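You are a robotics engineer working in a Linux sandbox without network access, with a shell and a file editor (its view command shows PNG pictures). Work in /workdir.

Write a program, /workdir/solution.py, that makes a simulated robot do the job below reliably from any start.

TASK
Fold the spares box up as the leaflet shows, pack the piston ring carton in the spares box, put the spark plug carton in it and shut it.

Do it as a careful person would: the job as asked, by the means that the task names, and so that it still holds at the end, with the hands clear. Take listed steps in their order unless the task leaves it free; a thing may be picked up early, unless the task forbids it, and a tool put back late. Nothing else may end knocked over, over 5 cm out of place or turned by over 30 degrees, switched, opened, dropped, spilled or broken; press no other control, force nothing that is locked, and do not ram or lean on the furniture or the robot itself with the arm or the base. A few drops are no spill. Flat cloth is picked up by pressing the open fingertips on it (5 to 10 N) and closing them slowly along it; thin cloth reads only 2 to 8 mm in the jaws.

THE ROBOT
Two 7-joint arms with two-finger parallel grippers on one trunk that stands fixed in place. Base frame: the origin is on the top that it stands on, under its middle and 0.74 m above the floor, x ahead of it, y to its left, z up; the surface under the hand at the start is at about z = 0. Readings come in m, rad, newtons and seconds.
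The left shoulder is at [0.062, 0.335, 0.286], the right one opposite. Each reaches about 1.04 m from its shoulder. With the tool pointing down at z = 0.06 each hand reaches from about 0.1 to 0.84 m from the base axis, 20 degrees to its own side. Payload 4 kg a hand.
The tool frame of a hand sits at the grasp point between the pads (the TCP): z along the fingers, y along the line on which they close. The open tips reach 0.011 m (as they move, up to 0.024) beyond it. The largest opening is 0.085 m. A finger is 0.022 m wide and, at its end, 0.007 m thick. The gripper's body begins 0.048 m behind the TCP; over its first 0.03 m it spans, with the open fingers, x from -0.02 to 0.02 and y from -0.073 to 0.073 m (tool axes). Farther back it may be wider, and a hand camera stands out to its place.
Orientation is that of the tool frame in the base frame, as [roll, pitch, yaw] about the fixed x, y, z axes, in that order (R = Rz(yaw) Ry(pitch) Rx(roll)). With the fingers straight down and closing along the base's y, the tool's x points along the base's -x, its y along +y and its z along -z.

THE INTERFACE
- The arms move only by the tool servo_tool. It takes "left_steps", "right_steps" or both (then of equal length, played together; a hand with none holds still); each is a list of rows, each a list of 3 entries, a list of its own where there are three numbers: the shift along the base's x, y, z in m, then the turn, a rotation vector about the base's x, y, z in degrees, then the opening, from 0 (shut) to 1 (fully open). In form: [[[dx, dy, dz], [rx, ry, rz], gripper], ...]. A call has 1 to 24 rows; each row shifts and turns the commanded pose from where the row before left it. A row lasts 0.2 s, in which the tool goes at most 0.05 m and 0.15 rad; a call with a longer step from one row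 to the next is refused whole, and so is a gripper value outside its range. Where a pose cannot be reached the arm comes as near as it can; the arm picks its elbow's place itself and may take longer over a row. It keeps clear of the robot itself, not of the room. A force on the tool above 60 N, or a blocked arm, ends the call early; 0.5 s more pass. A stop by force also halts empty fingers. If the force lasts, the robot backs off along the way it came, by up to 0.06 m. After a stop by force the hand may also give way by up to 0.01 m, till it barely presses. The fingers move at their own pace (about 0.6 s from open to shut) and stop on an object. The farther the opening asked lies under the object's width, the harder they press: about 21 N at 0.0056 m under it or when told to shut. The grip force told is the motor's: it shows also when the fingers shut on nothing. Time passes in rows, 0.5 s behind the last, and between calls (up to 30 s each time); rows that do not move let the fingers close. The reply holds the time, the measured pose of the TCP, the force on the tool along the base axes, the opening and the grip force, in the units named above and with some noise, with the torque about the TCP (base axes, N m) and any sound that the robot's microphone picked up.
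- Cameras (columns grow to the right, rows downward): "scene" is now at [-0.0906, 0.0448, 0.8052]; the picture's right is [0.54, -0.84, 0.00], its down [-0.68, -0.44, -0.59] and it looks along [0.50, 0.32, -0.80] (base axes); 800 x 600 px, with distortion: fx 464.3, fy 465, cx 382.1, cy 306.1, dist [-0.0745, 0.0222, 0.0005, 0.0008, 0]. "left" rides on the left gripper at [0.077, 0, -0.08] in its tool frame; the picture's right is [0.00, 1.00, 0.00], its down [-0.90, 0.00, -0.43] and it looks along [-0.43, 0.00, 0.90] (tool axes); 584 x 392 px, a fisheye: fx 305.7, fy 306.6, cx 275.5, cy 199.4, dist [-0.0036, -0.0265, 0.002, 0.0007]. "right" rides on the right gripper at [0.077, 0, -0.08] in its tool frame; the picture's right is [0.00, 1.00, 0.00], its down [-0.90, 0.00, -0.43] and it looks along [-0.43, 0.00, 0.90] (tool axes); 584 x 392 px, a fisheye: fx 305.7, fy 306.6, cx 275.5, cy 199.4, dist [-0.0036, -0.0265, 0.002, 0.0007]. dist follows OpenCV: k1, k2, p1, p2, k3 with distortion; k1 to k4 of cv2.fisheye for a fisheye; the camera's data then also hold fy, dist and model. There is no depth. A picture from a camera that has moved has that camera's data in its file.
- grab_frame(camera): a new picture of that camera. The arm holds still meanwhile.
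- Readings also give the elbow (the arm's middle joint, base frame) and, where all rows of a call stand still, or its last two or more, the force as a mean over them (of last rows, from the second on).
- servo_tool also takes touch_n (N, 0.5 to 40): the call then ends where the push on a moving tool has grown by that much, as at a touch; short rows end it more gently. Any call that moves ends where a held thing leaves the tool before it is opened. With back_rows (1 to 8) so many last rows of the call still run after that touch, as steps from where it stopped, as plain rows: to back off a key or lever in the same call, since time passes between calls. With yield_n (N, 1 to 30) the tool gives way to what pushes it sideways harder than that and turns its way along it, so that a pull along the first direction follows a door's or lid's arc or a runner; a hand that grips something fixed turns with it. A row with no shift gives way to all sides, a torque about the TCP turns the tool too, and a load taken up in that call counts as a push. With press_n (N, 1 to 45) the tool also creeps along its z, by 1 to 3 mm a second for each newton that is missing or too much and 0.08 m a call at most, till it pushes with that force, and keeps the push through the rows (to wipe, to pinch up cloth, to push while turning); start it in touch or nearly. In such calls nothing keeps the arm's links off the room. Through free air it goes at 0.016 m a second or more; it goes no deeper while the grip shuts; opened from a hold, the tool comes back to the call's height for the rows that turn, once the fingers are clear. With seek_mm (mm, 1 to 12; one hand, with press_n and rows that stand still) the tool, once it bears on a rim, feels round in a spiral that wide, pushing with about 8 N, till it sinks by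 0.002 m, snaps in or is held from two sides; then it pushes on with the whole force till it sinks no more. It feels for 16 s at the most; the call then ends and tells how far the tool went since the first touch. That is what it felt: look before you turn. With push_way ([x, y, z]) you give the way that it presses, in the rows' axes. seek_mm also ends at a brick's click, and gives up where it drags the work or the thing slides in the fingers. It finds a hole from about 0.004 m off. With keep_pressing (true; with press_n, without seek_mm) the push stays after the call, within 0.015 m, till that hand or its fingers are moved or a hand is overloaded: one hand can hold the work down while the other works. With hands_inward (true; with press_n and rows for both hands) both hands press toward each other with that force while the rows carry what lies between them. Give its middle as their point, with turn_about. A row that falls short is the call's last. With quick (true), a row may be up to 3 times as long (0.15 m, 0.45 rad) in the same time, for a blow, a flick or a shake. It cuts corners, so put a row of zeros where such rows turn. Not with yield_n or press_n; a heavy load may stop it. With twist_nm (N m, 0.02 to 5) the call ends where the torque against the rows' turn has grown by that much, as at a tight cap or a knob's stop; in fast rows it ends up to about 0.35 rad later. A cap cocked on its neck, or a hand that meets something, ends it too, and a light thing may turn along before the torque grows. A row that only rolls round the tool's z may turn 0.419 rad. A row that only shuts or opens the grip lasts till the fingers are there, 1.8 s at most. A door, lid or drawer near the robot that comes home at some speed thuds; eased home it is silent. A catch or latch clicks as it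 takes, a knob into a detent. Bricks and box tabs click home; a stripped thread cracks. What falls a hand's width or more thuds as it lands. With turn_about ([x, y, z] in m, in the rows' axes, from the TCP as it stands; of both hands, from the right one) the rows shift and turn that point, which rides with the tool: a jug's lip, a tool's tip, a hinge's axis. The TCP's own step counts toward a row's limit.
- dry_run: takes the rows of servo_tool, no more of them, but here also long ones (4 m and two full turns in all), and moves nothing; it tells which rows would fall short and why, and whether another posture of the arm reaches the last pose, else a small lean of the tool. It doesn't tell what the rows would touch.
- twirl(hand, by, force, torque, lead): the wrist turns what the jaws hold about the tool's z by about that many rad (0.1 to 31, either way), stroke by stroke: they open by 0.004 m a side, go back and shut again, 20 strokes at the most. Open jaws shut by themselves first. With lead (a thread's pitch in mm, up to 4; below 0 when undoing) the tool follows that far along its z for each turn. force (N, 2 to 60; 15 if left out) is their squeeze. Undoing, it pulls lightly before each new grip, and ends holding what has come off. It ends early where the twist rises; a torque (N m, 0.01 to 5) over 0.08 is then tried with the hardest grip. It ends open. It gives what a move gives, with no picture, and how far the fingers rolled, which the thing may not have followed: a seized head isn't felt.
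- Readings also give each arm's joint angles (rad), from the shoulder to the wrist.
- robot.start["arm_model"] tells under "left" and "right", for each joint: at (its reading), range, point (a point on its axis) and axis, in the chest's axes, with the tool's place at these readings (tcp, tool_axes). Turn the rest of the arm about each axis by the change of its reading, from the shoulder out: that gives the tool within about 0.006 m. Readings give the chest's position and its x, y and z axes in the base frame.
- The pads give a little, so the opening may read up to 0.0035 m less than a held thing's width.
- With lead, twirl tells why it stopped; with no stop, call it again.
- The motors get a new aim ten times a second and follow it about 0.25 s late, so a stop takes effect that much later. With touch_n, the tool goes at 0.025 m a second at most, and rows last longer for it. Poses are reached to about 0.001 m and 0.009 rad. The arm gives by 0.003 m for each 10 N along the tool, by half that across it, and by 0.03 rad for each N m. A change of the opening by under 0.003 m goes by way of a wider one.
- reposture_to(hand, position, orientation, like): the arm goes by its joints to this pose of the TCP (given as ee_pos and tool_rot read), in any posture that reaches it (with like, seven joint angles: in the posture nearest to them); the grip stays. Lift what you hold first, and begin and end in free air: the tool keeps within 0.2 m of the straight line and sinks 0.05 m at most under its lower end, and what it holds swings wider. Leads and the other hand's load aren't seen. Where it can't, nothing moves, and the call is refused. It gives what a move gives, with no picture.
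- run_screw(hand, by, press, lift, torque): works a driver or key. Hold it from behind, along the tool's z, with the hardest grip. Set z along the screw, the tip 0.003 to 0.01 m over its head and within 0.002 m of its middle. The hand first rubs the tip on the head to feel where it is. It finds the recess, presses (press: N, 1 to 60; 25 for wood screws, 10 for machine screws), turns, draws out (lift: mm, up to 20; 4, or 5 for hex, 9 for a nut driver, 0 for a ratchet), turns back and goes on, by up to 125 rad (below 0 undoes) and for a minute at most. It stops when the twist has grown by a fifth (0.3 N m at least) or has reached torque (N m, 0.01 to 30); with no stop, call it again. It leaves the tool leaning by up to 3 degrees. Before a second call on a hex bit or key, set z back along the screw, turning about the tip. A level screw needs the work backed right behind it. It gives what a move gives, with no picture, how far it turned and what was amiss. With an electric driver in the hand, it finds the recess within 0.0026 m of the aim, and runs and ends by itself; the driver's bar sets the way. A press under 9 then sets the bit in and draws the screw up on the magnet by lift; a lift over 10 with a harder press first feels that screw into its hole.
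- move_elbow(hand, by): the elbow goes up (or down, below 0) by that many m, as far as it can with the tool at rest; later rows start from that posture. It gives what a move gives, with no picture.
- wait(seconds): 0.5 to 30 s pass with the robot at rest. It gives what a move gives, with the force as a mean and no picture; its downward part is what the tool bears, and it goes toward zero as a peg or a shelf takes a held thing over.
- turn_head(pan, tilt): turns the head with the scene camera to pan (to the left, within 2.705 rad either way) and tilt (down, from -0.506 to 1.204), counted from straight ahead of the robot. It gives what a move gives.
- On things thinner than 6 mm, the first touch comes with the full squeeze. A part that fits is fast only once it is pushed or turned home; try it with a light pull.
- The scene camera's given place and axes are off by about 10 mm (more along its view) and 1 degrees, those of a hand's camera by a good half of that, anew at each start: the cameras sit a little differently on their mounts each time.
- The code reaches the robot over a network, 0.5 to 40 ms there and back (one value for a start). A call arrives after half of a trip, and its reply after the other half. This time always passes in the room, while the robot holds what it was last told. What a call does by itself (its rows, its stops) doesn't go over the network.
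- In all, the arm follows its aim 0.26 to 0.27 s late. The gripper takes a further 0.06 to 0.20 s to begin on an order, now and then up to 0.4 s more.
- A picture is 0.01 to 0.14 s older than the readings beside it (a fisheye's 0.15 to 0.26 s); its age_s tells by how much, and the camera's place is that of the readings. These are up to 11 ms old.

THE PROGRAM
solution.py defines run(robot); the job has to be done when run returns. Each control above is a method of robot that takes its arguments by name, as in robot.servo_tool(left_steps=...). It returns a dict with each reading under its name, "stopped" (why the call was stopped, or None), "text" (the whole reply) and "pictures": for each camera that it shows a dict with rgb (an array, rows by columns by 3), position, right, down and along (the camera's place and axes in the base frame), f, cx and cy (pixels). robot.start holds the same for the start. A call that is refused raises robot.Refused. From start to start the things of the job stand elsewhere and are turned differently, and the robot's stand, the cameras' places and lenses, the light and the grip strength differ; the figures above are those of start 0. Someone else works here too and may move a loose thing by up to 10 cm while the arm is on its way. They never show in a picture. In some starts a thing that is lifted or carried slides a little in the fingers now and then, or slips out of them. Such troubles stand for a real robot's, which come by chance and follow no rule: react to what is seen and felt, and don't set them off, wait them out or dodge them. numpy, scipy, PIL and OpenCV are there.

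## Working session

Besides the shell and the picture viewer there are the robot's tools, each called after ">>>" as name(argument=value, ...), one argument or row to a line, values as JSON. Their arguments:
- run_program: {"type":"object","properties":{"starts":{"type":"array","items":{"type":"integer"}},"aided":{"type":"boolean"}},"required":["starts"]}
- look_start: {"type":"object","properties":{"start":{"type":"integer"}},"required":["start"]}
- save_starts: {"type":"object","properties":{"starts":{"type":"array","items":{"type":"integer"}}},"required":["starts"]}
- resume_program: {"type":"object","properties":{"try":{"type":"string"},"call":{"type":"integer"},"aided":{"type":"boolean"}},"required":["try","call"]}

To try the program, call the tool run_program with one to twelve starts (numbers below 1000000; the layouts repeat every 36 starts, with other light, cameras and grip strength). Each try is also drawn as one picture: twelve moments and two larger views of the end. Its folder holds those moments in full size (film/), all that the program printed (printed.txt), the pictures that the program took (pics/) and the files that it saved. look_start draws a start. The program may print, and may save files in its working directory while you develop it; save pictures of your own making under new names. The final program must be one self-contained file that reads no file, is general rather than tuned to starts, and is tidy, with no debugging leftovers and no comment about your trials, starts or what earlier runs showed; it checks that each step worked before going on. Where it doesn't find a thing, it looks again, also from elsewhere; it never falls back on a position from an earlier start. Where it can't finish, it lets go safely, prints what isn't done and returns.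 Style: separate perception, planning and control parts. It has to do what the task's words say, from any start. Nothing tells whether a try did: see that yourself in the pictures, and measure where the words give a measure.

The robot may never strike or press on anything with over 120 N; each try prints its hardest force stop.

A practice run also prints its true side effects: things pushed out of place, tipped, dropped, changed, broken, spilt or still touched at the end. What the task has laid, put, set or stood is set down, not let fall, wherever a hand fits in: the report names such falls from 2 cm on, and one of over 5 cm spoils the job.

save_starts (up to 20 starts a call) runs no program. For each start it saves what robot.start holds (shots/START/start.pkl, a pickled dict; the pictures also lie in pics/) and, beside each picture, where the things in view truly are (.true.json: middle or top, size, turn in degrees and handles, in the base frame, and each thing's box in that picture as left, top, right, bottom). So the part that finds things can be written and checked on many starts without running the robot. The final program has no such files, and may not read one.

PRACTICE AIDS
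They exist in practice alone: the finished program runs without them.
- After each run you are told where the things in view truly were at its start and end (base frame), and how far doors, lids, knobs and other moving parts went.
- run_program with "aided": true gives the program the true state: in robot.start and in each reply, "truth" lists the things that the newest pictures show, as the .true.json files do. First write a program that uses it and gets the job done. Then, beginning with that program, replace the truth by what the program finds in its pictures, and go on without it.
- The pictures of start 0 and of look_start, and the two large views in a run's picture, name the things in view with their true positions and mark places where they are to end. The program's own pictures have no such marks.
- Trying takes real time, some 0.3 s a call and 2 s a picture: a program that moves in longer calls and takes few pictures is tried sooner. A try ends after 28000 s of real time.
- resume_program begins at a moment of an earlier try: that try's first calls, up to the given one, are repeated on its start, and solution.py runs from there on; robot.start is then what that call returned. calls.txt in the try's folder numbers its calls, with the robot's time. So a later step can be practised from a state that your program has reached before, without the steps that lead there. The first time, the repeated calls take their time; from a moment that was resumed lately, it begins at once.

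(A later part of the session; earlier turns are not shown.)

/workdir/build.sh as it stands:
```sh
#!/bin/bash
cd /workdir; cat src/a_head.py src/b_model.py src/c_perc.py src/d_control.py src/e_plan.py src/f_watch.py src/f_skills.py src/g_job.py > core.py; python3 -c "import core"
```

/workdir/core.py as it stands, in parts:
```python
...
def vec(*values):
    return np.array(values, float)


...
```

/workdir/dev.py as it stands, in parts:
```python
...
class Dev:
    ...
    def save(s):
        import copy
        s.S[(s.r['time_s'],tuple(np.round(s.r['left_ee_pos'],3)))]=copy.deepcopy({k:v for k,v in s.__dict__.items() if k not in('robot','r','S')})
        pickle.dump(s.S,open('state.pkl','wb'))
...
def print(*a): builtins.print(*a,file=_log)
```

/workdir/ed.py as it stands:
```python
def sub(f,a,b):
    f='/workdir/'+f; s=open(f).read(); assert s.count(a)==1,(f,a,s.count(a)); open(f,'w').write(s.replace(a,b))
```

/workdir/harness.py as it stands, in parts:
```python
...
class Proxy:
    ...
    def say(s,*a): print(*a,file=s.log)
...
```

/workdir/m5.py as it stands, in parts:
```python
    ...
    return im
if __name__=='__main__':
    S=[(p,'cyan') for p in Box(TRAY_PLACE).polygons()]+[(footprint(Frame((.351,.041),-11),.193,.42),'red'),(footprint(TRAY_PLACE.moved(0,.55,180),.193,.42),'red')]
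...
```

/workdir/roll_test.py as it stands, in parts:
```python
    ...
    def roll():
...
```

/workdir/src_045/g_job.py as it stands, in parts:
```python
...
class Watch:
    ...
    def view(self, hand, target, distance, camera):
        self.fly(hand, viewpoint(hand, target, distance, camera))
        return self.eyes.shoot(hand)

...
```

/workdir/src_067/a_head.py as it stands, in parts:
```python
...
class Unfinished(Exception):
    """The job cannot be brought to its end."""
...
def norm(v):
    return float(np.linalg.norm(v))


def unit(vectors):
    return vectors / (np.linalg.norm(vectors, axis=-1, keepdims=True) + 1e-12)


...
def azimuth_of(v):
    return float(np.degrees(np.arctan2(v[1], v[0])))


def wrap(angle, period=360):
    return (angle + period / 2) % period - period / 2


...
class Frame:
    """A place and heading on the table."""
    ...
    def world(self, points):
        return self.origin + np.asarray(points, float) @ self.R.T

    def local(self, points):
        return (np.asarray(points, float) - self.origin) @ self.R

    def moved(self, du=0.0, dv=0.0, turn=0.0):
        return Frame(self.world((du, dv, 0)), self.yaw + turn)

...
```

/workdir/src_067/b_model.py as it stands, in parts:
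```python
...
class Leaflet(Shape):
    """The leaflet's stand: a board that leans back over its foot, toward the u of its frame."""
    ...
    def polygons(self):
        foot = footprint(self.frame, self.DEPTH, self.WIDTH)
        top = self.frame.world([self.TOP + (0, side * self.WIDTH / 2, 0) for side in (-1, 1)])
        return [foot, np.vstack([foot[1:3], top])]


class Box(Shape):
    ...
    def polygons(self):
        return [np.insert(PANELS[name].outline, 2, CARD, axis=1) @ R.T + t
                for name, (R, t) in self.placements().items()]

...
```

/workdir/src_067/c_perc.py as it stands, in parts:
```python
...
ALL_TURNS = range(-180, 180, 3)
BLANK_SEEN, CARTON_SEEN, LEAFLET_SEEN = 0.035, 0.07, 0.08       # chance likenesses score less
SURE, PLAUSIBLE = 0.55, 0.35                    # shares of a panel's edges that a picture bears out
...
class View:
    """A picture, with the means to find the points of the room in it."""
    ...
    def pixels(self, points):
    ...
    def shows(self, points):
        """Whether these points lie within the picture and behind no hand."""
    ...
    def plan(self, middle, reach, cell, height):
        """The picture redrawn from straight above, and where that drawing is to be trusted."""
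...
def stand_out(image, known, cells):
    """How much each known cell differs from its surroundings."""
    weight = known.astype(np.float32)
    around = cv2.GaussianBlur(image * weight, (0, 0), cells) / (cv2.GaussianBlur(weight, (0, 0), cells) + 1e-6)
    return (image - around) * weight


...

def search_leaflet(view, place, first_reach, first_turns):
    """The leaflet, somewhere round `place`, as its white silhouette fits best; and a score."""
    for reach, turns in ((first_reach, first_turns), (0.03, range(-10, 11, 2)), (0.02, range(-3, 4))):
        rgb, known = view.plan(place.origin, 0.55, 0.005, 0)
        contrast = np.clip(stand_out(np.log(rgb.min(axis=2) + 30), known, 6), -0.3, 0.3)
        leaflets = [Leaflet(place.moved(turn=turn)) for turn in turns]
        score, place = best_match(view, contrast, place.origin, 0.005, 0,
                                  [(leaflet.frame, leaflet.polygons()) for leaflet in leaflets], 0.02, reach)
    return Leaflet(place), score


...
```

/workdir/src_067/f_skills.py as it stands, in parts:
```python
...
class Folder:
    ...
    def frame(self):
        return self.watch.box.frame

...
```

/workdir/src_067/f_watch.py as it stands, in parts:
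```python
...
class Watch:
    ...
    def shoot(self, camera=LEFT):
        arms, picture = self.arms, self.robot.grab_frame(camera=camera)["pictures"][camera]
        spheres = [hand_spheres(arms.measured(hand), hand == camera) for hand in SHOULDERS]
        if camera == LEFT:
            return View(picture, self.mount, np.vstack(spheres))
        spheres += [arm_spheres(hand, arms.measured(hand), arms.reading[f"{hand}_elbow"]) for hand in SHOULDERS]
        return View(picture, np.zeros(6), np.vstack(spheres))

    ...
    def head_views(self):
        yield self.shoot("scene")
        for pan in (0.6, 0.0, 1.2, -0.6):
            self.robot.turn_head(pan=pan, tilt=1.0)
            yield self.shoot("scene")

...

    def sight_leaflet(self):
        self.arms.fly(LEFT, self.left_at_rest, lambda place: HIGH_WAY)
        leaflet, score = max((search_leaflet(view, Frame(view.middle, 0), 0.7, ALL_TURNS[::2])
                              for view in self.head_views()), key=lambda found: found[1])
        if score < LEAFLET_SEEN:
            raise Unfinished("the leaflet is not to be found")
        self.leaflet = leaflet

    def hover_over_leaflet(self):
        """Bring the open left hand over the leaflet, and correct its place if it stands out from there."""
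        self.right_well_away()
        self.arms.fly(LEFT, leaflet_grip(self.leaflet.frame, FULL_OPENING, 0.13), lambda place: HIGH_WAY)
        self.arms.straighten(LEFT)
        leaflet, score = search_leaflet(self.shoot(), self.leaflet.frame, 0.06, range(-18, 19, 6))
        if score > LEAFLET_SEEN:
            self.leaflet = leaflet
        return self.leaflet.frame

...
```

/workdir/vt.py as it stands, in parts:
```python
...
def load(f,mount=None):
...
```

```bash
cd /workdir; cat > t30.py <<'E'
from vt import *
def edges(place, inset):
    down=vec(-Leaflet.DEPTH/2,0,0)-Leaflet.TOP; L=norm(down); down/=L; W=Leaflet.WIDTH/2
    a=np.linspace(-0.9,0.9,12); b=np.linspace(0.1,0.9,8)
    pts=[(inset,y*W) for y in a]+[(L-inset,y*W) for y in a]+[(s*L,side*(W-inset)) for s in b for side in (1,-1)]
    return place.world([Leaflet.TOP+down*d+(0,y,0) for d,y in pts])
def search(view,place,reach,turns):
    white=np.log(view.rgb.min(axis=2)+30)
    def at(points):
        return cv2.remap(white,view.pixels(points).astype(np.float32),None,cv2.INTER_LINEAR,borderMode=cv2.BORDER_REPLICATE)
    for step,reach,turns,inset in ((0.02,reach,turns,0.016),(0.004,0.024,range(-6,7),0.008)):
        s=np.arange(-reach,reach+step/2,step); shifts=np.array([(x,y,0) for x in s for y in s])[:,None]
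        best=(-1,None)
        for t in turns:
            p=place.moved(turn=t); i=edges(p,inset)+shifts; o=edges(p,-inset)+shifts
            sc=(np.clip(at(i)-at(o),-0.3,0.3)*view.shows(o)).mean(axis=1)/0.3; k=sc.argmax()
            if sc[k]>best[0]: best=sc[k],Frame(p.origin+shifts[k,0],p.yaw)
        score,place=best
    return place,score
if __name__=='__main__':
  for f in sorted(glob.glob('runs/06[67]_start*/v*_scene.pkl')):
    d=pickle.load(open(f,'rb'))
    if 'sight_leaflet' not in d['stack'] or ('184' in f and int(f[-13:-10])>12): continue
    v=View(d['pic'],np.zeros(6),d['spheres']); t=time.time()
    l,s=search(v,Frame(v.middle,azimuth_of(v.middle)),0.4,range(-90,91,6))
    print(f[5:],'az %d'%azimuth_of(v.middle),'%.3f'%s,(l.origin[:2]*1000).round(),round(l.yaw),'%.1fs'%(time.time()-t))
E
python3 t30.py 2>&1 | head -70
```

```text
066_start112/v002_scene.pkl az 9 0.829 [373.  26.] -13 0.7s
066_start112/v004_scene.pkl az 45 0.844 [379.  43.] -12 0.7s
066_start112/v006_scene.pkl az 0 0.862 [375.  21.] -13 0.7s
066_start112/v008_scene.pkl az 84 0.358 [ -2. 495.] 56 0.7s
066_start112/v010_scene.pkl az -45 0.881 [361.   7.] -12 0.7s
066_start4/v002_scene.pkl az 0 0.918 [355.  35.] -12 0.6s
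066_start4/v004_scene.pkl az 45 0.877 [357.  36.] -12 0.6s
066_start4/v006_scene.pkl az 0 0.912 [357.  37.] -13 0.6s
066_start4/v008_scene.pkl az 84 0.381 [275. 153.] 96 0.6s
066_start4/v010_scene.pkl az -45 0.876 [353.  36.] -13 0.6s
066_start40/v002_scene.pkl az -20 0.922 [336.  59.] -11 0.6s
066_start40/v004_scene.pkl az 45 0.893 [327.  46.] -12 0.6s
066_start40/v006_scene.pkl az 0 0.954 [331.  52.] -12 0.6s
066_start40/v008_scene.pkl az 84 0.480 [417. 335.] 93 0.6s
066_start40/v010_scene.pkl az -45 0.894 [348.  67.] -11 0.6s
066_start40/v044_scene.pkl az -45 0.400 [ 408. -709.] -136 0.6s
066_start40/v046_scene.pkl az 45 0.395 [668. 375.] -16 0.6s
066_start40/v048_scene.pkl az 0 0.395 [679. 372.] -13 0.6s
066_start40/v050_scene.pkl az 84 0.459 [455. 759.] 133 0.6s
066_start40/v052_scene.pkl az -45 0.411 [ 409. -709.] -136 0.6s
066_start76/v002_scene.pkl az -11 0.819 [355.  62.] -12 0.7s
066_start76/v004_scene.pkl az 45 0.910 [344.  57.] -13 0.6s
066_start76/v006_scene.pkl az 0 0.818 [351.  62.] -11 0.6s
066_start76/v008_scene.pkl az 84 0.356 [-10. 507.] 40 0.6s
066_start76/v010_scene.pkl az -45 0.772 [363.  65.] -12 0.6s
067_start148/v003_scene.pkl az -33 0.870 [366.  57.] -11 0.7s
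067_start148/v005_scene.pkl az 45 0.862 [353.  51.] -13 0.6s
067_start148/v007_scene.pkl az 0 0.861 [357.  56.] -12 0.6s
067_start148/v009_scene.pkl az 84 0.446 [243. 361.] 88 0.6s
067_start148/v011_scene.pkl az -45 0.863 [362.  56.] -12 0.6s
067_start148/v041_scene.pkl az -45 0.482 [541.  32.] 15 0.6s
067_start148/v043_scene.pkl az 45 0.794 [478. 187.] 22 0.6s
067_start148/v045_scene.pkl az 0 0.839 [481. 192.] 22 0.6s
067_start148/v047_scene.pkl az 84 0.466 [262. 365.] 85 0.6s
067_start148/v049_scene.pkl az -45 0.482 [543.  32.] 16 0.6s
067_start184/v003_scene.pkl az -35 0.907 [360.  39.] -9 0.6s
067_start184/v005_scene.pkl az 45 0.833 [369.  50.] -11 0.6s
067_start184/v007_scene.pkl az 0 0.908 [364.  36.] -11 0.6s
067_start184/v009_scene.pkl az 84 0.399 [ 11. 500.] 46 0.6s
067_start184/v011_scene.pkl az -45 0.899 [354.  26.] -9 0.6s
067_start40/v003_scene.pkl az -20 0.922 [336.  59.] -11 0.7s
067_start40/v005_scene.pkl az 45 0.874 [327.  45.] -11 0.7s
067_start40/v007_scene.pkl az 0 0.956 [330.  52.] -12 0.6s
067_start40/v009_scene.pkl az 84 0.479 [417. 335.] 92 0.6s
067_start40/v011_scene.pkl az -45 0.913 [347.  70.] -12 0.6s
067_start76/v003_scene.pkl az -11 0.815 [355.  62.] -12 0.6s
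067_start76/v005_scene.pkl az 45 0.912 [343.  57.] -12 0.6s
067_start76/v007_scene.pkl az 0 0.819 [355.  64.] -12 0.7s
067_start76/v009_scene.pkl az 84 0.361 [434. 539.] 54 0.6s
067_start76/v011_scene.pkl az -45 0.765 [364.  66.] -12 0.6s
```

```bash
cd /workdir; cat > t31.py <<'E'
from t30 import *
ims=[]
for f in sorted(glob.glob('runs/06[67]_start*/v*_left.pkl')):
    d=pickle.load(open(f,'rb'))
    if 'hover_over_leaflet' not in d['stack'] or '184' in f: continue
    v=View(d['pic'],d['mount'],d['spheres']); t=time.time()
    T=d['T']; k=[k for k in T if 'leaflet' in k][0]; tr=Frame(vec(*T[k]['middle'][:2],0),T[k]['turn_deg']+90) if 'turn_deg' in T[k] else None
    if tr is None: print(T[k]); break
    l,s=search(v,tr.moved(0.013,-0.017,turn=4),0.06,range(-18,19,6))
    l2,s2=search_leaflet(v,tr.moved(0.013,-0.017,turn=4),0.06,range(-18,19,6))
    print(f[5:],'%.3f'%s,(tr.local(l.origin)[:2]*1000).round(),round(wrap(l.yaw-tr.yaw)),'| old %.3f'%s2,(tr.local(l2.frame.origin)[:2]*1000).round(),round(wrap(l2.frame.yaw-tr.yaw)), tr.origin.round(2))
    if '067_start40' in f:
        im=v.picture['rgb'].copy()
        for p in v.pixels(edges(l,0)): cv2.circle(im,tuple(p.round().astype(int)),2,(255,0,0),-1)
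        ims.append(im)
Image.fromarray(np.vstack([np.hstack(ims[:3]),np.hstack((ims[3:]+ims)[:3])])).save('/tmp/a.png')
E
python3 t31.py 2>&1 | head -70
```

```text
{'name': 'box leaflet', 'centre': [0.351, 0.041, 0.133], 'size': [0.42, 0.193, 0.265], 'yaw': -101.0, 'tilt': 0, 'foot_top_z': [0.0, 0.265]}
Traceback (most recent call last):
  File "/workdir/t31.py", line 16, in <module>
    Image.fromarray(np.vstack([np.hstack(ims[:3]),np.hstack((ims[3:]+ims)[:3])])).save('/tmp/a.png')
                               ~~~~~~~~~^^^^^^^^^
ValueError: need at least one array to concatenate
```

```bash
cd /workdir; sed -i "s/tr=Frame(vec(\*T\[k\]\['middle'\]\[:2\],0),T\[k\]\['turn_deg'\]+90) if 'turn_deg' in T\[k\] else None/tr=Frame(vec(*T[k]['centre'][:2],0),T[k]['yaw']+90)/" t31.py; python3 t31.py 2>&1 | head -70
```

```text
066_start112/v014_left.pkl 0.200 [-14. -87.] 5 | old 0.107 [4. 2.] 1 [0.3 0.  0. ]
066_start112/v016_left.pkl 0.236 [-78.  51.] 28 | old 0.119 [8. 8.] 1 [0.3 0.  0. ]
066_start112/v018_left.pkl 0.288 [-23. -81.] -9 | old 0.092 [3. 7.] 0 [0.3 0.  0. ]
066_start112/v029_left.pkl 0.270 [-66. -32.] 22 | old 0.100 [4. 2.] 1 [0.3 0.  0. ]
066_start112/v043_left.pkl 0.284 [ 65. -85.] 17 | old 0.070 [-1.  1.] 2 [0.9 0.6 0. ]
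066_start112/v452_left.pkl 0.227 [-35. -25.] 10 | old 0.064 [-8. -2.] 1 [0.9 0.6 0. ]
066_start112/v467_left.pkl 0.250 [65.  8.] -19 | old 0.114 [ 1. -4.] 1 [0.4 0.  0. ]
066_start4/v015_left.pkl 0.206 [ 72. -26.] -20 | old 0.099 [9. 3.] 1 [0.3 0.  0. ]
066_start4/v025_left.pkl 0.283 [ 25. -80.] -8 | old 0.068 [ 2. 11.] -1 [0.3 0.  0. ]
066_start4/v039_left.pkl 0.263 [ 71. -82.] 19 | old 0.076 [ 3. -2.] 1 [0.9 0.6 0. ]
066_start4/v495_left.pkl 0.220 [-41.  -2.] 13 | old 0.074 [-3. -4.] 2 [0.9 0.6 0. ]
066_start4/v510_left.pkl 0.245 [65.  8.] -19 | old 0.100 [-0.  1.] 1 [0.4 0.  0. ]
066_start40/v016_left.pkl 0.257 [53. 52.] -17 | old 0.120 [ -7. -21.] 0 [0.3 0.  0. ]
066_start40/v019_left.pkl 0.182 [ -36. -100.] -8 | old 0.086 [-12. -17.] 0 [0.3 0.  0. ]
066_start40/v029_left.pkl 0.255 [52. 56.] -17 | old 0.112 [ -8. -16.] 0 [0.3 0.  0. ]
066_start40/v043_left.pkl 0.203 [-45.  58.] 10 | old 0.048 [-21. -18.] 0 [0.9 0.6 0. ]
066_start76/v015_left.pkl 0.263 [-37.  51.] 10 | old 0.107 [ -4. -10.] 0 [0.3 0.  0. ]
066_start76/v017_left.pkl 0.274 [61. 29.] -18 | old 0.108 [ 1. -9.] -1 [0.3 0.  0. ]
066_start76/v027_left.pkl 0.232 [51. 39.] -16 | old 0.098 [ -4. -10.] 1 [0.3 0.  0. ]
066_start76/v041_left.pkl 0.273 [-73. -12.] 21 | old 0.075 [-5. -9.] 1 [0.9 0.6 0. ]
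066_start76/v444_left.pkl 0.276 [-80. -18.] 25 | old 0.075 [-5.  3.] 1 [0.9 0.6 0. ]
066_start76/v459_left.pkl 0.242 [33.  4.] -10 | old 0.089 [ 0. -4.] 1 [0.3 0.  0. ]
067_start148/v015_left.pkl 0.272 [ 30. -83.] -6 | old 0.113 [-9. -6.] 1 [0.3 0.  0. ]
067_start148/v027_left.pkl 0.206 [68. 34.] -19 | old 0.119 [ -4. -10.] 2 [0.3 0.  0. ]
067_start40/v017_left.pkl 0.273 [ 45. -76.] 15 | old 0.119 [ -7. -21.] 0 [0.3 0.  0. ]
067_start40/v029_left.pkl 0.192 [ 28. -10.] -12 | old 0.065 [-12. -17.] -1 [0.3 0.  0. ]
067_start40/v043_left.pkl 0.248 [-35.  32.] 7 | old 0.052 [-23. -22.] 1 [0.9 0.6 0. ]
067_start40/v469_left.pkl 0.148 [-16. -21.] 4 | old 0.066 [-8. -2.] 3 [0.9 0.6 0. ]
067_start40/v484_left.pkl 0.120 [49.  7.] -20 | old 0.041 [-5. -5.] -2 [0.3 0.  0. ]
067_start76/v016_left.pkl 0.253 [-35.  43.] 10 | old 0.102 [ -4. -10.] -1 [0.3 0.  0. ]
067_start76/v030_left.pkl 0.175 [ 76. -25.] -1 | old 0.111 [ 1. -9.] 0 [0.3 0.  0. ]
067_start76/v044_left.pkl 0.280 [-49.  30.] 15 | old 0.079 [-5. -9.] 2 [0.9 0.6 0. ]
067_start76/v453_left.pkl 0.256 [-60. -40.] 18 | old 0.078 [-5.  3.] 2 [0.9 0.6 0. ]
067_start76/v468_left.pkl 0.205 [44. 47.] -14 | old 0.095 [-6. -1.] 0 [0.3 0.  0. ]
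```

View /tmp/a.png

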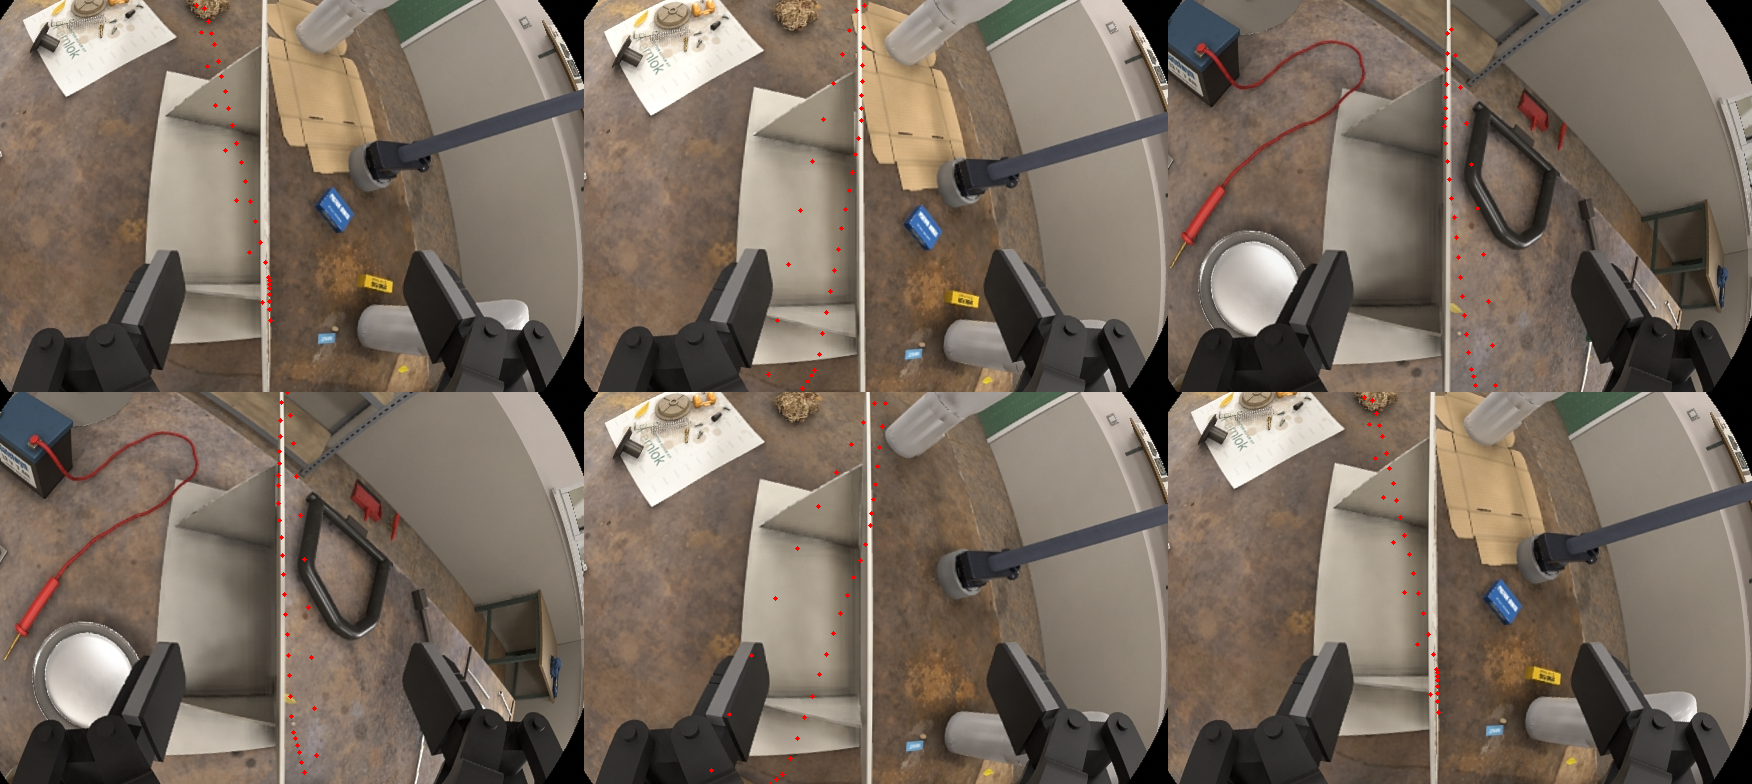

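```bash
cd /workdir; cat > t30.py <<'E'
from vt import *
def search(view,place,reach,turns,face):
    white=np.log(view.rgb.min(axis=2)+30)
    def at(points):
        return cv2.remap(white,view.pixels(points).astype(np.float32),None,cv2.INTER_LINEAR,borderMode=cv2.BORDER_REPLICATE)
    def fit(place, shifts, margin):
        corners=Leaflet(place).polygons()[face]
        sides=np.roll(corners,-1,axis=0)-corners
        rim=np.vstack([corners+share*sides for share in np.linspace(0.1,0.9,10)])+shifts[:,None]
        inward=margin*np.tile(unit(np.roll(sides,-1,axis=0)),(10,1))
        scores=(np.clip((at(rim+inward)-at(rim-inward))/0.3,-1,1)*view.shows(rim)).mean(axis=1)
        return Frame(place.origin+shifts[scores.argmax()],place.yaw),scores.max()
    for step,reach,turns,margin in ((0.02,reach,turns,0.016),(0.004,0.024,range(-6,7),0.008)):
        s=np.arange(-reach,reach+step/2,step); shifts=np.array([*product(s,s,[0])])
        place,score=max((fit(place.moved(turn=t),shifts,margin) for t in turns),key=lambda f:f[1])
    return place,score
if __name__=='__main__':
  for f in sorted(glob.glob('runs/067_start*/v*_scene.pkl')):
    d=pickle.load(open(f,'rb'))
    if 'sight_leaflet' not in d['stack'] or ('184' in f and int(f[-13:-10])>12): continue
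    v=View(d['pic'],np.zeros(6),d['spheres']); t=time.time()
    l,s=search(v,Frame(v.middle,azimuth_of(v.middle)),0.4,range(-90,91,6),1)
    print(f[5:],'az %d'%azimuth_of(v.middle),'%.3f'%s,(l.origin[:2]*1000).round(),round(l.yaw),'%.1fs'%(time.time()-t))
E
python3 t30.py; sed -i 's/l,s=search(v,tr.moved(0.013,-0.017,turn=4),0.06,range(-18,19,6))/l,s=search(v,tr.moved(0.013,-0.017,turn=4),0.06,range(-18,19,6),0); _,s0=search(v,tr.moved(0.15,0.1,turn=30),0.06,range(-18,19,6),0); print("%.2f"%s0,end=" ")/; /067_start40/,$d' t31.py; python3 t31.py
```

```text
067_start148/v003_scene.pkl az -33 0.880 [358.  57.] -12 0.8s
067_start148/v005_scene.pkl az 45 0.882 [353.  51.] -13 0.7s
067_start148/v007_scene.pkl az 0 0.845 [357.  56.] -8 0.6s
067_start148/v009_scene.pkl az 84 0.405 [ -1. 505.] 39 0.6s
067_start148/v011_scene.pkl az -45 0.920 [362.  56.] -11 0.6s
067_start148/v041_scene.pkl az -45 0.458 [ 513. -704.] -21 0.6s
067_start148/v043_scene.pkl az 45 0.769 [478. 183.] 20 0.6s
067_start148/v045_scene.pkl az 0 0.834 [477. 192.] 21 0.6s
067_start148/v047_scene.pkl az 84 0.449 [262. 365.] 86 0.6s
067_start148/v049_scene.pkl az -45 0.474 [ 507. -700.] -21 0.6s
067_start184/v003_scene.pkl az -35 0.878 [356.  27.] -9 0.7s
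067_start184/v005_scene.pkl az 45 0.866 [369.  42.] -11 0.6s
067_start184/v007_scene.pkl az 0 0.859 [360.  28.] -10 0.6s
067_start184/v009_scene.pkl az 84 0.399 [-17. 484.] 54 0.6s
067_start184/v011_scene.pkl az -45 0.871 [354.  22.] -8 0.6s
067_start40/v003_scene.pkl az -20 0.884 [336.  55.] -12 0.6s
067_start40/v005_scene.pkl az 45 0.934 [323.  37.] -10 0.6s
067_start40/v007_scene.pkl az 0 0.879 [330.  52.] -12 0.6s
067_start40/v009_scene.pkl az 84 0.447 [421. 339.] 90 0.6s
067_start40/v011_scene.pkl az -45 0.910 [347.  70.] -12 0.6s
067_start76/v003_scene.pkl az -11 0.800 [359.  62.] -10 0.6s
067_start76/v005_scene.pkl az 45 0.856 [339.  57.] -10 0.6s
067_start76/v007_scene.pkl az 0 0.835 [351.  64.] -10 0.6s
067_start76/v009_scene.pkl az 84 0.407 [210. 387.] 100 0.6s
067_start76/v011_scene.pkl az -45 0.734 [364.  66.] -12 0.6s
0.14 066_start112/v014_left.pkl 0.317 [34. -1.] 0 | old 0.107 [4. 2.] 1 [0.3 0.  0. ]
0.09 066_start112/v016_left.pkl 0.603 [ 12. -74.] -1 | old 0.119 [8. 8.] 1 [0.3 0.  0. ]
0.17 066_start112/v018_left.pkl 0.553 [  2. -64.] -1 | old 0.092 [3. 7.] 0 [0.3 0.  0. ]
0.17 066_start112/v029_left.pkl 0.599 [  6. -63.] -1 | old 0.100 [4. 2.] 1 [0.3 0.  0. ]
0.23 066_start112/v043_left.pkl 0.510 [-2. -1.] 1 | old 0.070 [-1.  1.] 2 [0.9 0.6 0. ]
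0.26 066_start112/v452_left.pkl 0.248 [16. -1.] 0 | old 0.064 [-8. -2.] 1 [0.9 0.6 0. ]
0.15 066_start112/v467_left.pkl 0.580 [  2. -68.] -1 | old 0.114 [ 1. -4.] 1 [0.4 0.  0. ]
0.22 066_start4/v015_left.pkl 0.518 [  3. -68.] 0 | old 0.099 [9. 3.] 1 [0.3 0.  0. ]
0.11 066_start4/v025_left.pkl 0.328 [-5. -8.] 1 | old 0.068 [ 2. 11.] -1 [0.3 0.  0. ]
0.18 066_start4/v039_left.pkl 0.518 [ 5. -5.] 1 | old 0.076 [ 3. -2.] 1 [0.9 0.6 0. ]
0.24 066_start4/v495_left.pkl 0.259 [32. -4.] 1 | old 0.074 [-3. -4.] 2 [0.9 0.6 0. ]
0.18 066_start4/v510_left.pkl 0.576 [ -3. -64.] 0 | old 0.100 [-0.  1.] 1 [0.4 0.  0. ]
0.11 066_start40/v016_left.pkl 0.486 [ -3. -16.] -1 | old 0.120 [ -7. -21.] 0 [0.3 0.  0. ]
0.10 066_start40/v019_left.pkl 0.307 [ 30. -22.] 10 | old 0.086 [-12. -17.] 0 [0.3 0.  0. ]
0.06 066_start40/v029_left.pkl 0.526 [ -6. -25.] -1 | old 0.112 [ -8. -16.] 0 [0.3 0.  0. ]
0.17 066_start40/v043_left.pkl 0.255 [ 35. -18.] 4 | old 0.048 [-21. -18.] 0 [0.9 0.6 0. ]
0.15 066_start76/v015_left.pkl 0.703 [-5. -8.] 0 | old 0.107 [ -4. -10.] 0 [0.3 0.  0. ]
0.12 066_start76/v017_left.pkl 0.526 [ -3. -16.] -1 | old 0.108 [ 1. -9.] -1 [0.3 0.  0. ]
0.13 066_start76/v027_left.pkl 0.521 [-5. -8.] 0 | old 0.098 [ -4. -10.] 1 [0.3 0.  0. ]
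0.27 066_start76/v041_left.pkl 0.263 [49. -7.] 0 | old 0.075 [-5. -9.] 1 [0.9 0.6 0. ]
0.29 066_start76/v444_left.pkl 0.498 [-3. -5.] 2 | old 0.075 [-5.  3.] 1 [0.9 0.6 0. ]
0.11 066_start76/v459_left.pkl 0.580 [ -4. -70.] 0 | old 0.089 [ 0. -4.] 1 [0.3 0.  0. ]
0.12 067_start148/v015_left.pkl 0.456 [-20. -76.] 0 | old 0.113 [-9. -6.] 1 [0.3 0.  0. ]
0.11 067_start148/v027_left.pkl 0.584 [ -2. -65.] -2 | old 0.119 [ -4. -10.] 2 [0.3 0.  0. ]
0.10 067_start40/v017_left.pkl 0.487 [ -4. -33.] 0 | old 0.119 [ -7. -21.] 0 [0.3 0.  0. ]
0.11 067_start40/v029_left.pkl 0.327 [ 10. -22.] 0 | old 0.065 [-12. -17.] -1 [0.3 0.  0. ]
0.23 067_start40/v043_left.pkl 0.271 [ 36. -24.] 4 | old 0.052 [-23. -22.] 1 [0.9 0.6 0. ]
0.20 067_start40/v469_left.pkl 0.304 [47. -2.] 1 | old 0.066 [-8. -2.] 3 [0.9 0.6 0. ]
0.11 067_start40/v484_left.pkl 0.326 [-27.  -1.] 1 | old 0.041 [-5. -5.] -2 [0.3 0.  0. ]
0.13 067_start76/v016_left.pkl 0.642 [ -4. -12.] -1 | old 0.102 [ -4. -10.] -1 [0.3 0.  0. ]
0.11 067_start76/v030_left.pkl 0.522 [  0. -15.] -1 | old 0.111 [ 1. -9.] 0 [0.3 0.  0. ]
0.30 067_start76/v044_left.pkl 0.270 [34. -9.] 0 | old 0.079 [-5. -9.] 2 [0.9 0.6 0. ]
0.28 067_start76/v453_left.pkl 0.276 [ 26. -94.] 3 | old 0.078 [-5.  3.] 2 [0.9 0.6 0. ]
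0.11 067_start76/v468_left.pkl 0.519 [ -8. -71.] 0 | old 0.095 [-6. -1.] 0 [0.3 0.  0. ]
```

```bash
cd /workdir; python3 - <<'E'
from ed import sub
sub('src/c_perc.py','''def search_leaflet(view, place, first_reach, first_turns):
    """The leaflet, somewhere round `place`, as its white silhouette fits best; and a score."""
    for reach, turns in ((first_reach, first_turns), (0.03, range(-10, 11, 2)), (0.02, range(-3, 4))):
        rgb, known = view.plan(place.origin, 0.55, 0.005, 0)
        contrast = np.clip(stand_out(np.log(rgb.min(axis=2) + 30), known, 6), -0.3, 0.3)
''','''def whiteness(rgb):
    return np.log(rgb.min(axis=2) + 30)


def search_leaflet(view):
    """The leaflet, facing the camera, as its white board's edges fit best; and a score."""
    def white_at(points):
        return cv2.remap(white, np.float32(view.pixels(points)), None, cv2.INTER_LINEAR,
                         borderMode=cv2.BORDER_REPLICATE)

    def best_shift(leaflet):
        board = leaflet.polygons()[-1]
        sides = np.roll(board, -1, axis=0) - board
        rims = np.vstack([board + share * sides for share in np.linspace(0.1, 0.9, 10)]) + shifts[:, None]
        inward = margin * np.tile(unit(np.roll(sides, -1, axis=0)), (10, 1))
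        steps = np.clip((white_at(rims + inward) - white_at(rims - inward)) / 0.3, -1, 1)
        scores = (steps * view.shows(rims)).mean(axis=1)
        return Frame(leaflet.frame.origin + shifts[scores.argmax()], leaflet.frame.yaw), scores.max()

    white, place = whiteness(view.rgb), Frame(view.middle, azimuth_of(view.axes[2]))
    for cell, count, margin, turns in ((0.02, 20, 0.016, range(-90, 91, 6)), (0.004, 6, 0.008, range(-6, 7))):
        shifts = cell * np.array([(*shift, 0) for shift in product(range(-count, count + 1), repeat=2)])
        place, score = max((best_shift(Leaflet(place.moved(turn=turn))) for turn in turns), key=lambda fit: fit[1])
    return Leaflet(place), score


def match_leaflet(view, place):
    """The leaflet, seen from above near `place`, as its white silhouette fits best; and a score."""
    for reach, turns in ((0.06, range(-18, 19, 6)), (0.03, range(-10, 11, 2)), (0.02, range(-3, 4))):
        rgb, known = view.plan(place.origin, 0.55, 0.005, 0)
        contrast = np.clip(stand_out(whiteness(rgb), known, 6), -0.3, 0.3)
''')
sub('src/c_perc.py','''BLANK_SEEN, CARTON_SEEN, LEAFLET_SEEN = 0.035, 0.07, 0.08       # chance likenesses score less''','''BLANK_SEEN, CARTON_SEEN = 0.035, 0.07           # chance likenesses score less
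LEAFLET_SEEN, LEAFLET_MATCHED = 0.62, 0.08''')
sub('src/f_watch.py','''        leaflet, score = max((search_leaflet(view, Frame(view.middle, 0), 0.7, ALL_TURNS[::2])
                              for view in self.head_views()), key=lambda found: found[1])
        if score < LEAFLET_SEEN:
            raise Unfinished("the leaflet is not to be found")
        self.leaflet = leaflet
''','''        for leaflet, score in map(search_leaflet, self.head_views()):
            if score > LEAFLET_SEEN:
                self.leaflet = leaflet
                return
        raise Unfinished("the leaflet is not to be found")
''')
sub('src/f_watch.py','''        leaflet, score = search_leaflet(self.shoot(), self.leaflet.frame, 0.06, range(-18, 19, 6))
        if score > LEAFLET_SEEN:''','''        leaflet, score = match_leaflet(self.shoot(), self.leaflet.frame)
        if score > LEAFLET_MATCHED:''')
E
./build.sh; grep -n -i "leaflet" harness.py
```

```text
75:            if ('carton' in n or 'leaflet' in n) and n in s.fresh:
112:    sl=core.search_leaflet
113:    def search_leaflet(*a):
114:        l,score=sl(*a); t=p.T.get('box leaflet')
115:        p.say('  LEAFLET %.3f'%score,np.round(l.frame.origin[:2],3),round(wrap(l.frame.yaw)),t and (t['centre'],t['yaw']+90,t['tilt']))
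117:    core.search_leaflet=search_leaflet
127:        job.arms.aim=S['aim']; job.arms.clicks=S['clicks']; job.watch.__dict__.update(S['watch']); job.leaflet_home=S.get('home')
134:            saved[i]=copy.deepcopy(dict(key=key(job.arms.reading),next=i+1,n=p.n,T=p.T,aim=job.arms.aim,clicks=job.arms.clicks,home=job.leaflet_home,
```

```bash
cd /workdir; python3 - <<'E'
from ed import sub
sub('harness.py','''    sl=core.search_leaflet
    def search_leaflet(*a):
        l,score=sl(*a); t=p.T.get('box leaflet')
        p.say('  LEAFLET %.3f'%score,np.round(l.frame.origin[:2],3),round(wrap(l.frame.yaw)),t and (t['centre'],t['yaw']+90,t['tilt']))
''','''    def logged(sl):
      def search_leaflet(*a):
        l,score=sl(*a); t=p.T.get('box leaflet')
        p.say('  LEAFLET %.3f'%score,np.round(l.frame.origin[:2],3),round(wrap(l.frame.yaw)),t and (t['centre'],t['yaw']+90,t['tilt']))
''')
sub('harness.py','''    core.search_leaflet=search_leaflet''','''      return search_leaflet
    core.search_leaflet=logged(core.search_leaflet); core.match_leaflet=logged(core.match_leaflet)''')
E
sed -n 108,122p harness.py; cat solution.py; cat sm.sh
```

```text
            d=norm(pl.origin[:2]-t['centre'][:2])*1000
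            if 'hover_over' in st and 'find_cartons' not in st or score>CARTON_SEEN and d>12: p.say('  CARTON',c.name[:6],'%.2f'%score,'off %.0f %.0fd'%(d,wrap(pl.yaw-t['yaw'],180)),'z%.0f tilt%s'%(pl.origin[2]*1000,t.get('tilt')) if pl.origin[2]>1e-4 or t.get('tilt',0)>3 else '')
        return pl,score
    core.search_carton=search_carton
    def logged(sl):
      def search_leaflet(*a):
        l,score=sl(*a); t=p.T.get('box leaflet')
        p.say('  LEAFLET %.3f'%score,np.round(l.frame.origin[:2],3),round(wrap(l.frame.yaw)),t and (t['centre'],t['yaw']+90,t['tilt']))
        return l,score
      return search_leaflet
    core.search_leaflet=logged(core.search_leaflet); core.match_leaflet=logged(core.match_leaflet)
    init=core.Setback.__init__
    def told(s,*a): init(s,*a); p.say('  SETBACK',*a)
    core.Setback.__init__=told
def go(robot,until=None,hook=None):
import sys; sys.path.insert(0,'/workdir'); import harness
def run(robot): harness.go(robot)
#!/bin/bash
# summary of the last run call (or run number $1)
cd /workdir; n=${1:-$(ls runs | tail -1 | cut -c1-3)}
for d in runs/${n}_*; do echo "## $d"; grep -E "^==" $d/log.txt | tail -1; grep -E "stopped in|REFUSED|short by|SETBACK|moved|searchsearch|NONE" $d/log.txt | grep -vE "changed by as much|left the tool" | cut -c1-200; grep -A14 FAILED $d/log.txt | grep -E "FAILED|Setback|Error|Unfin" | cut -c1-150; done
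```

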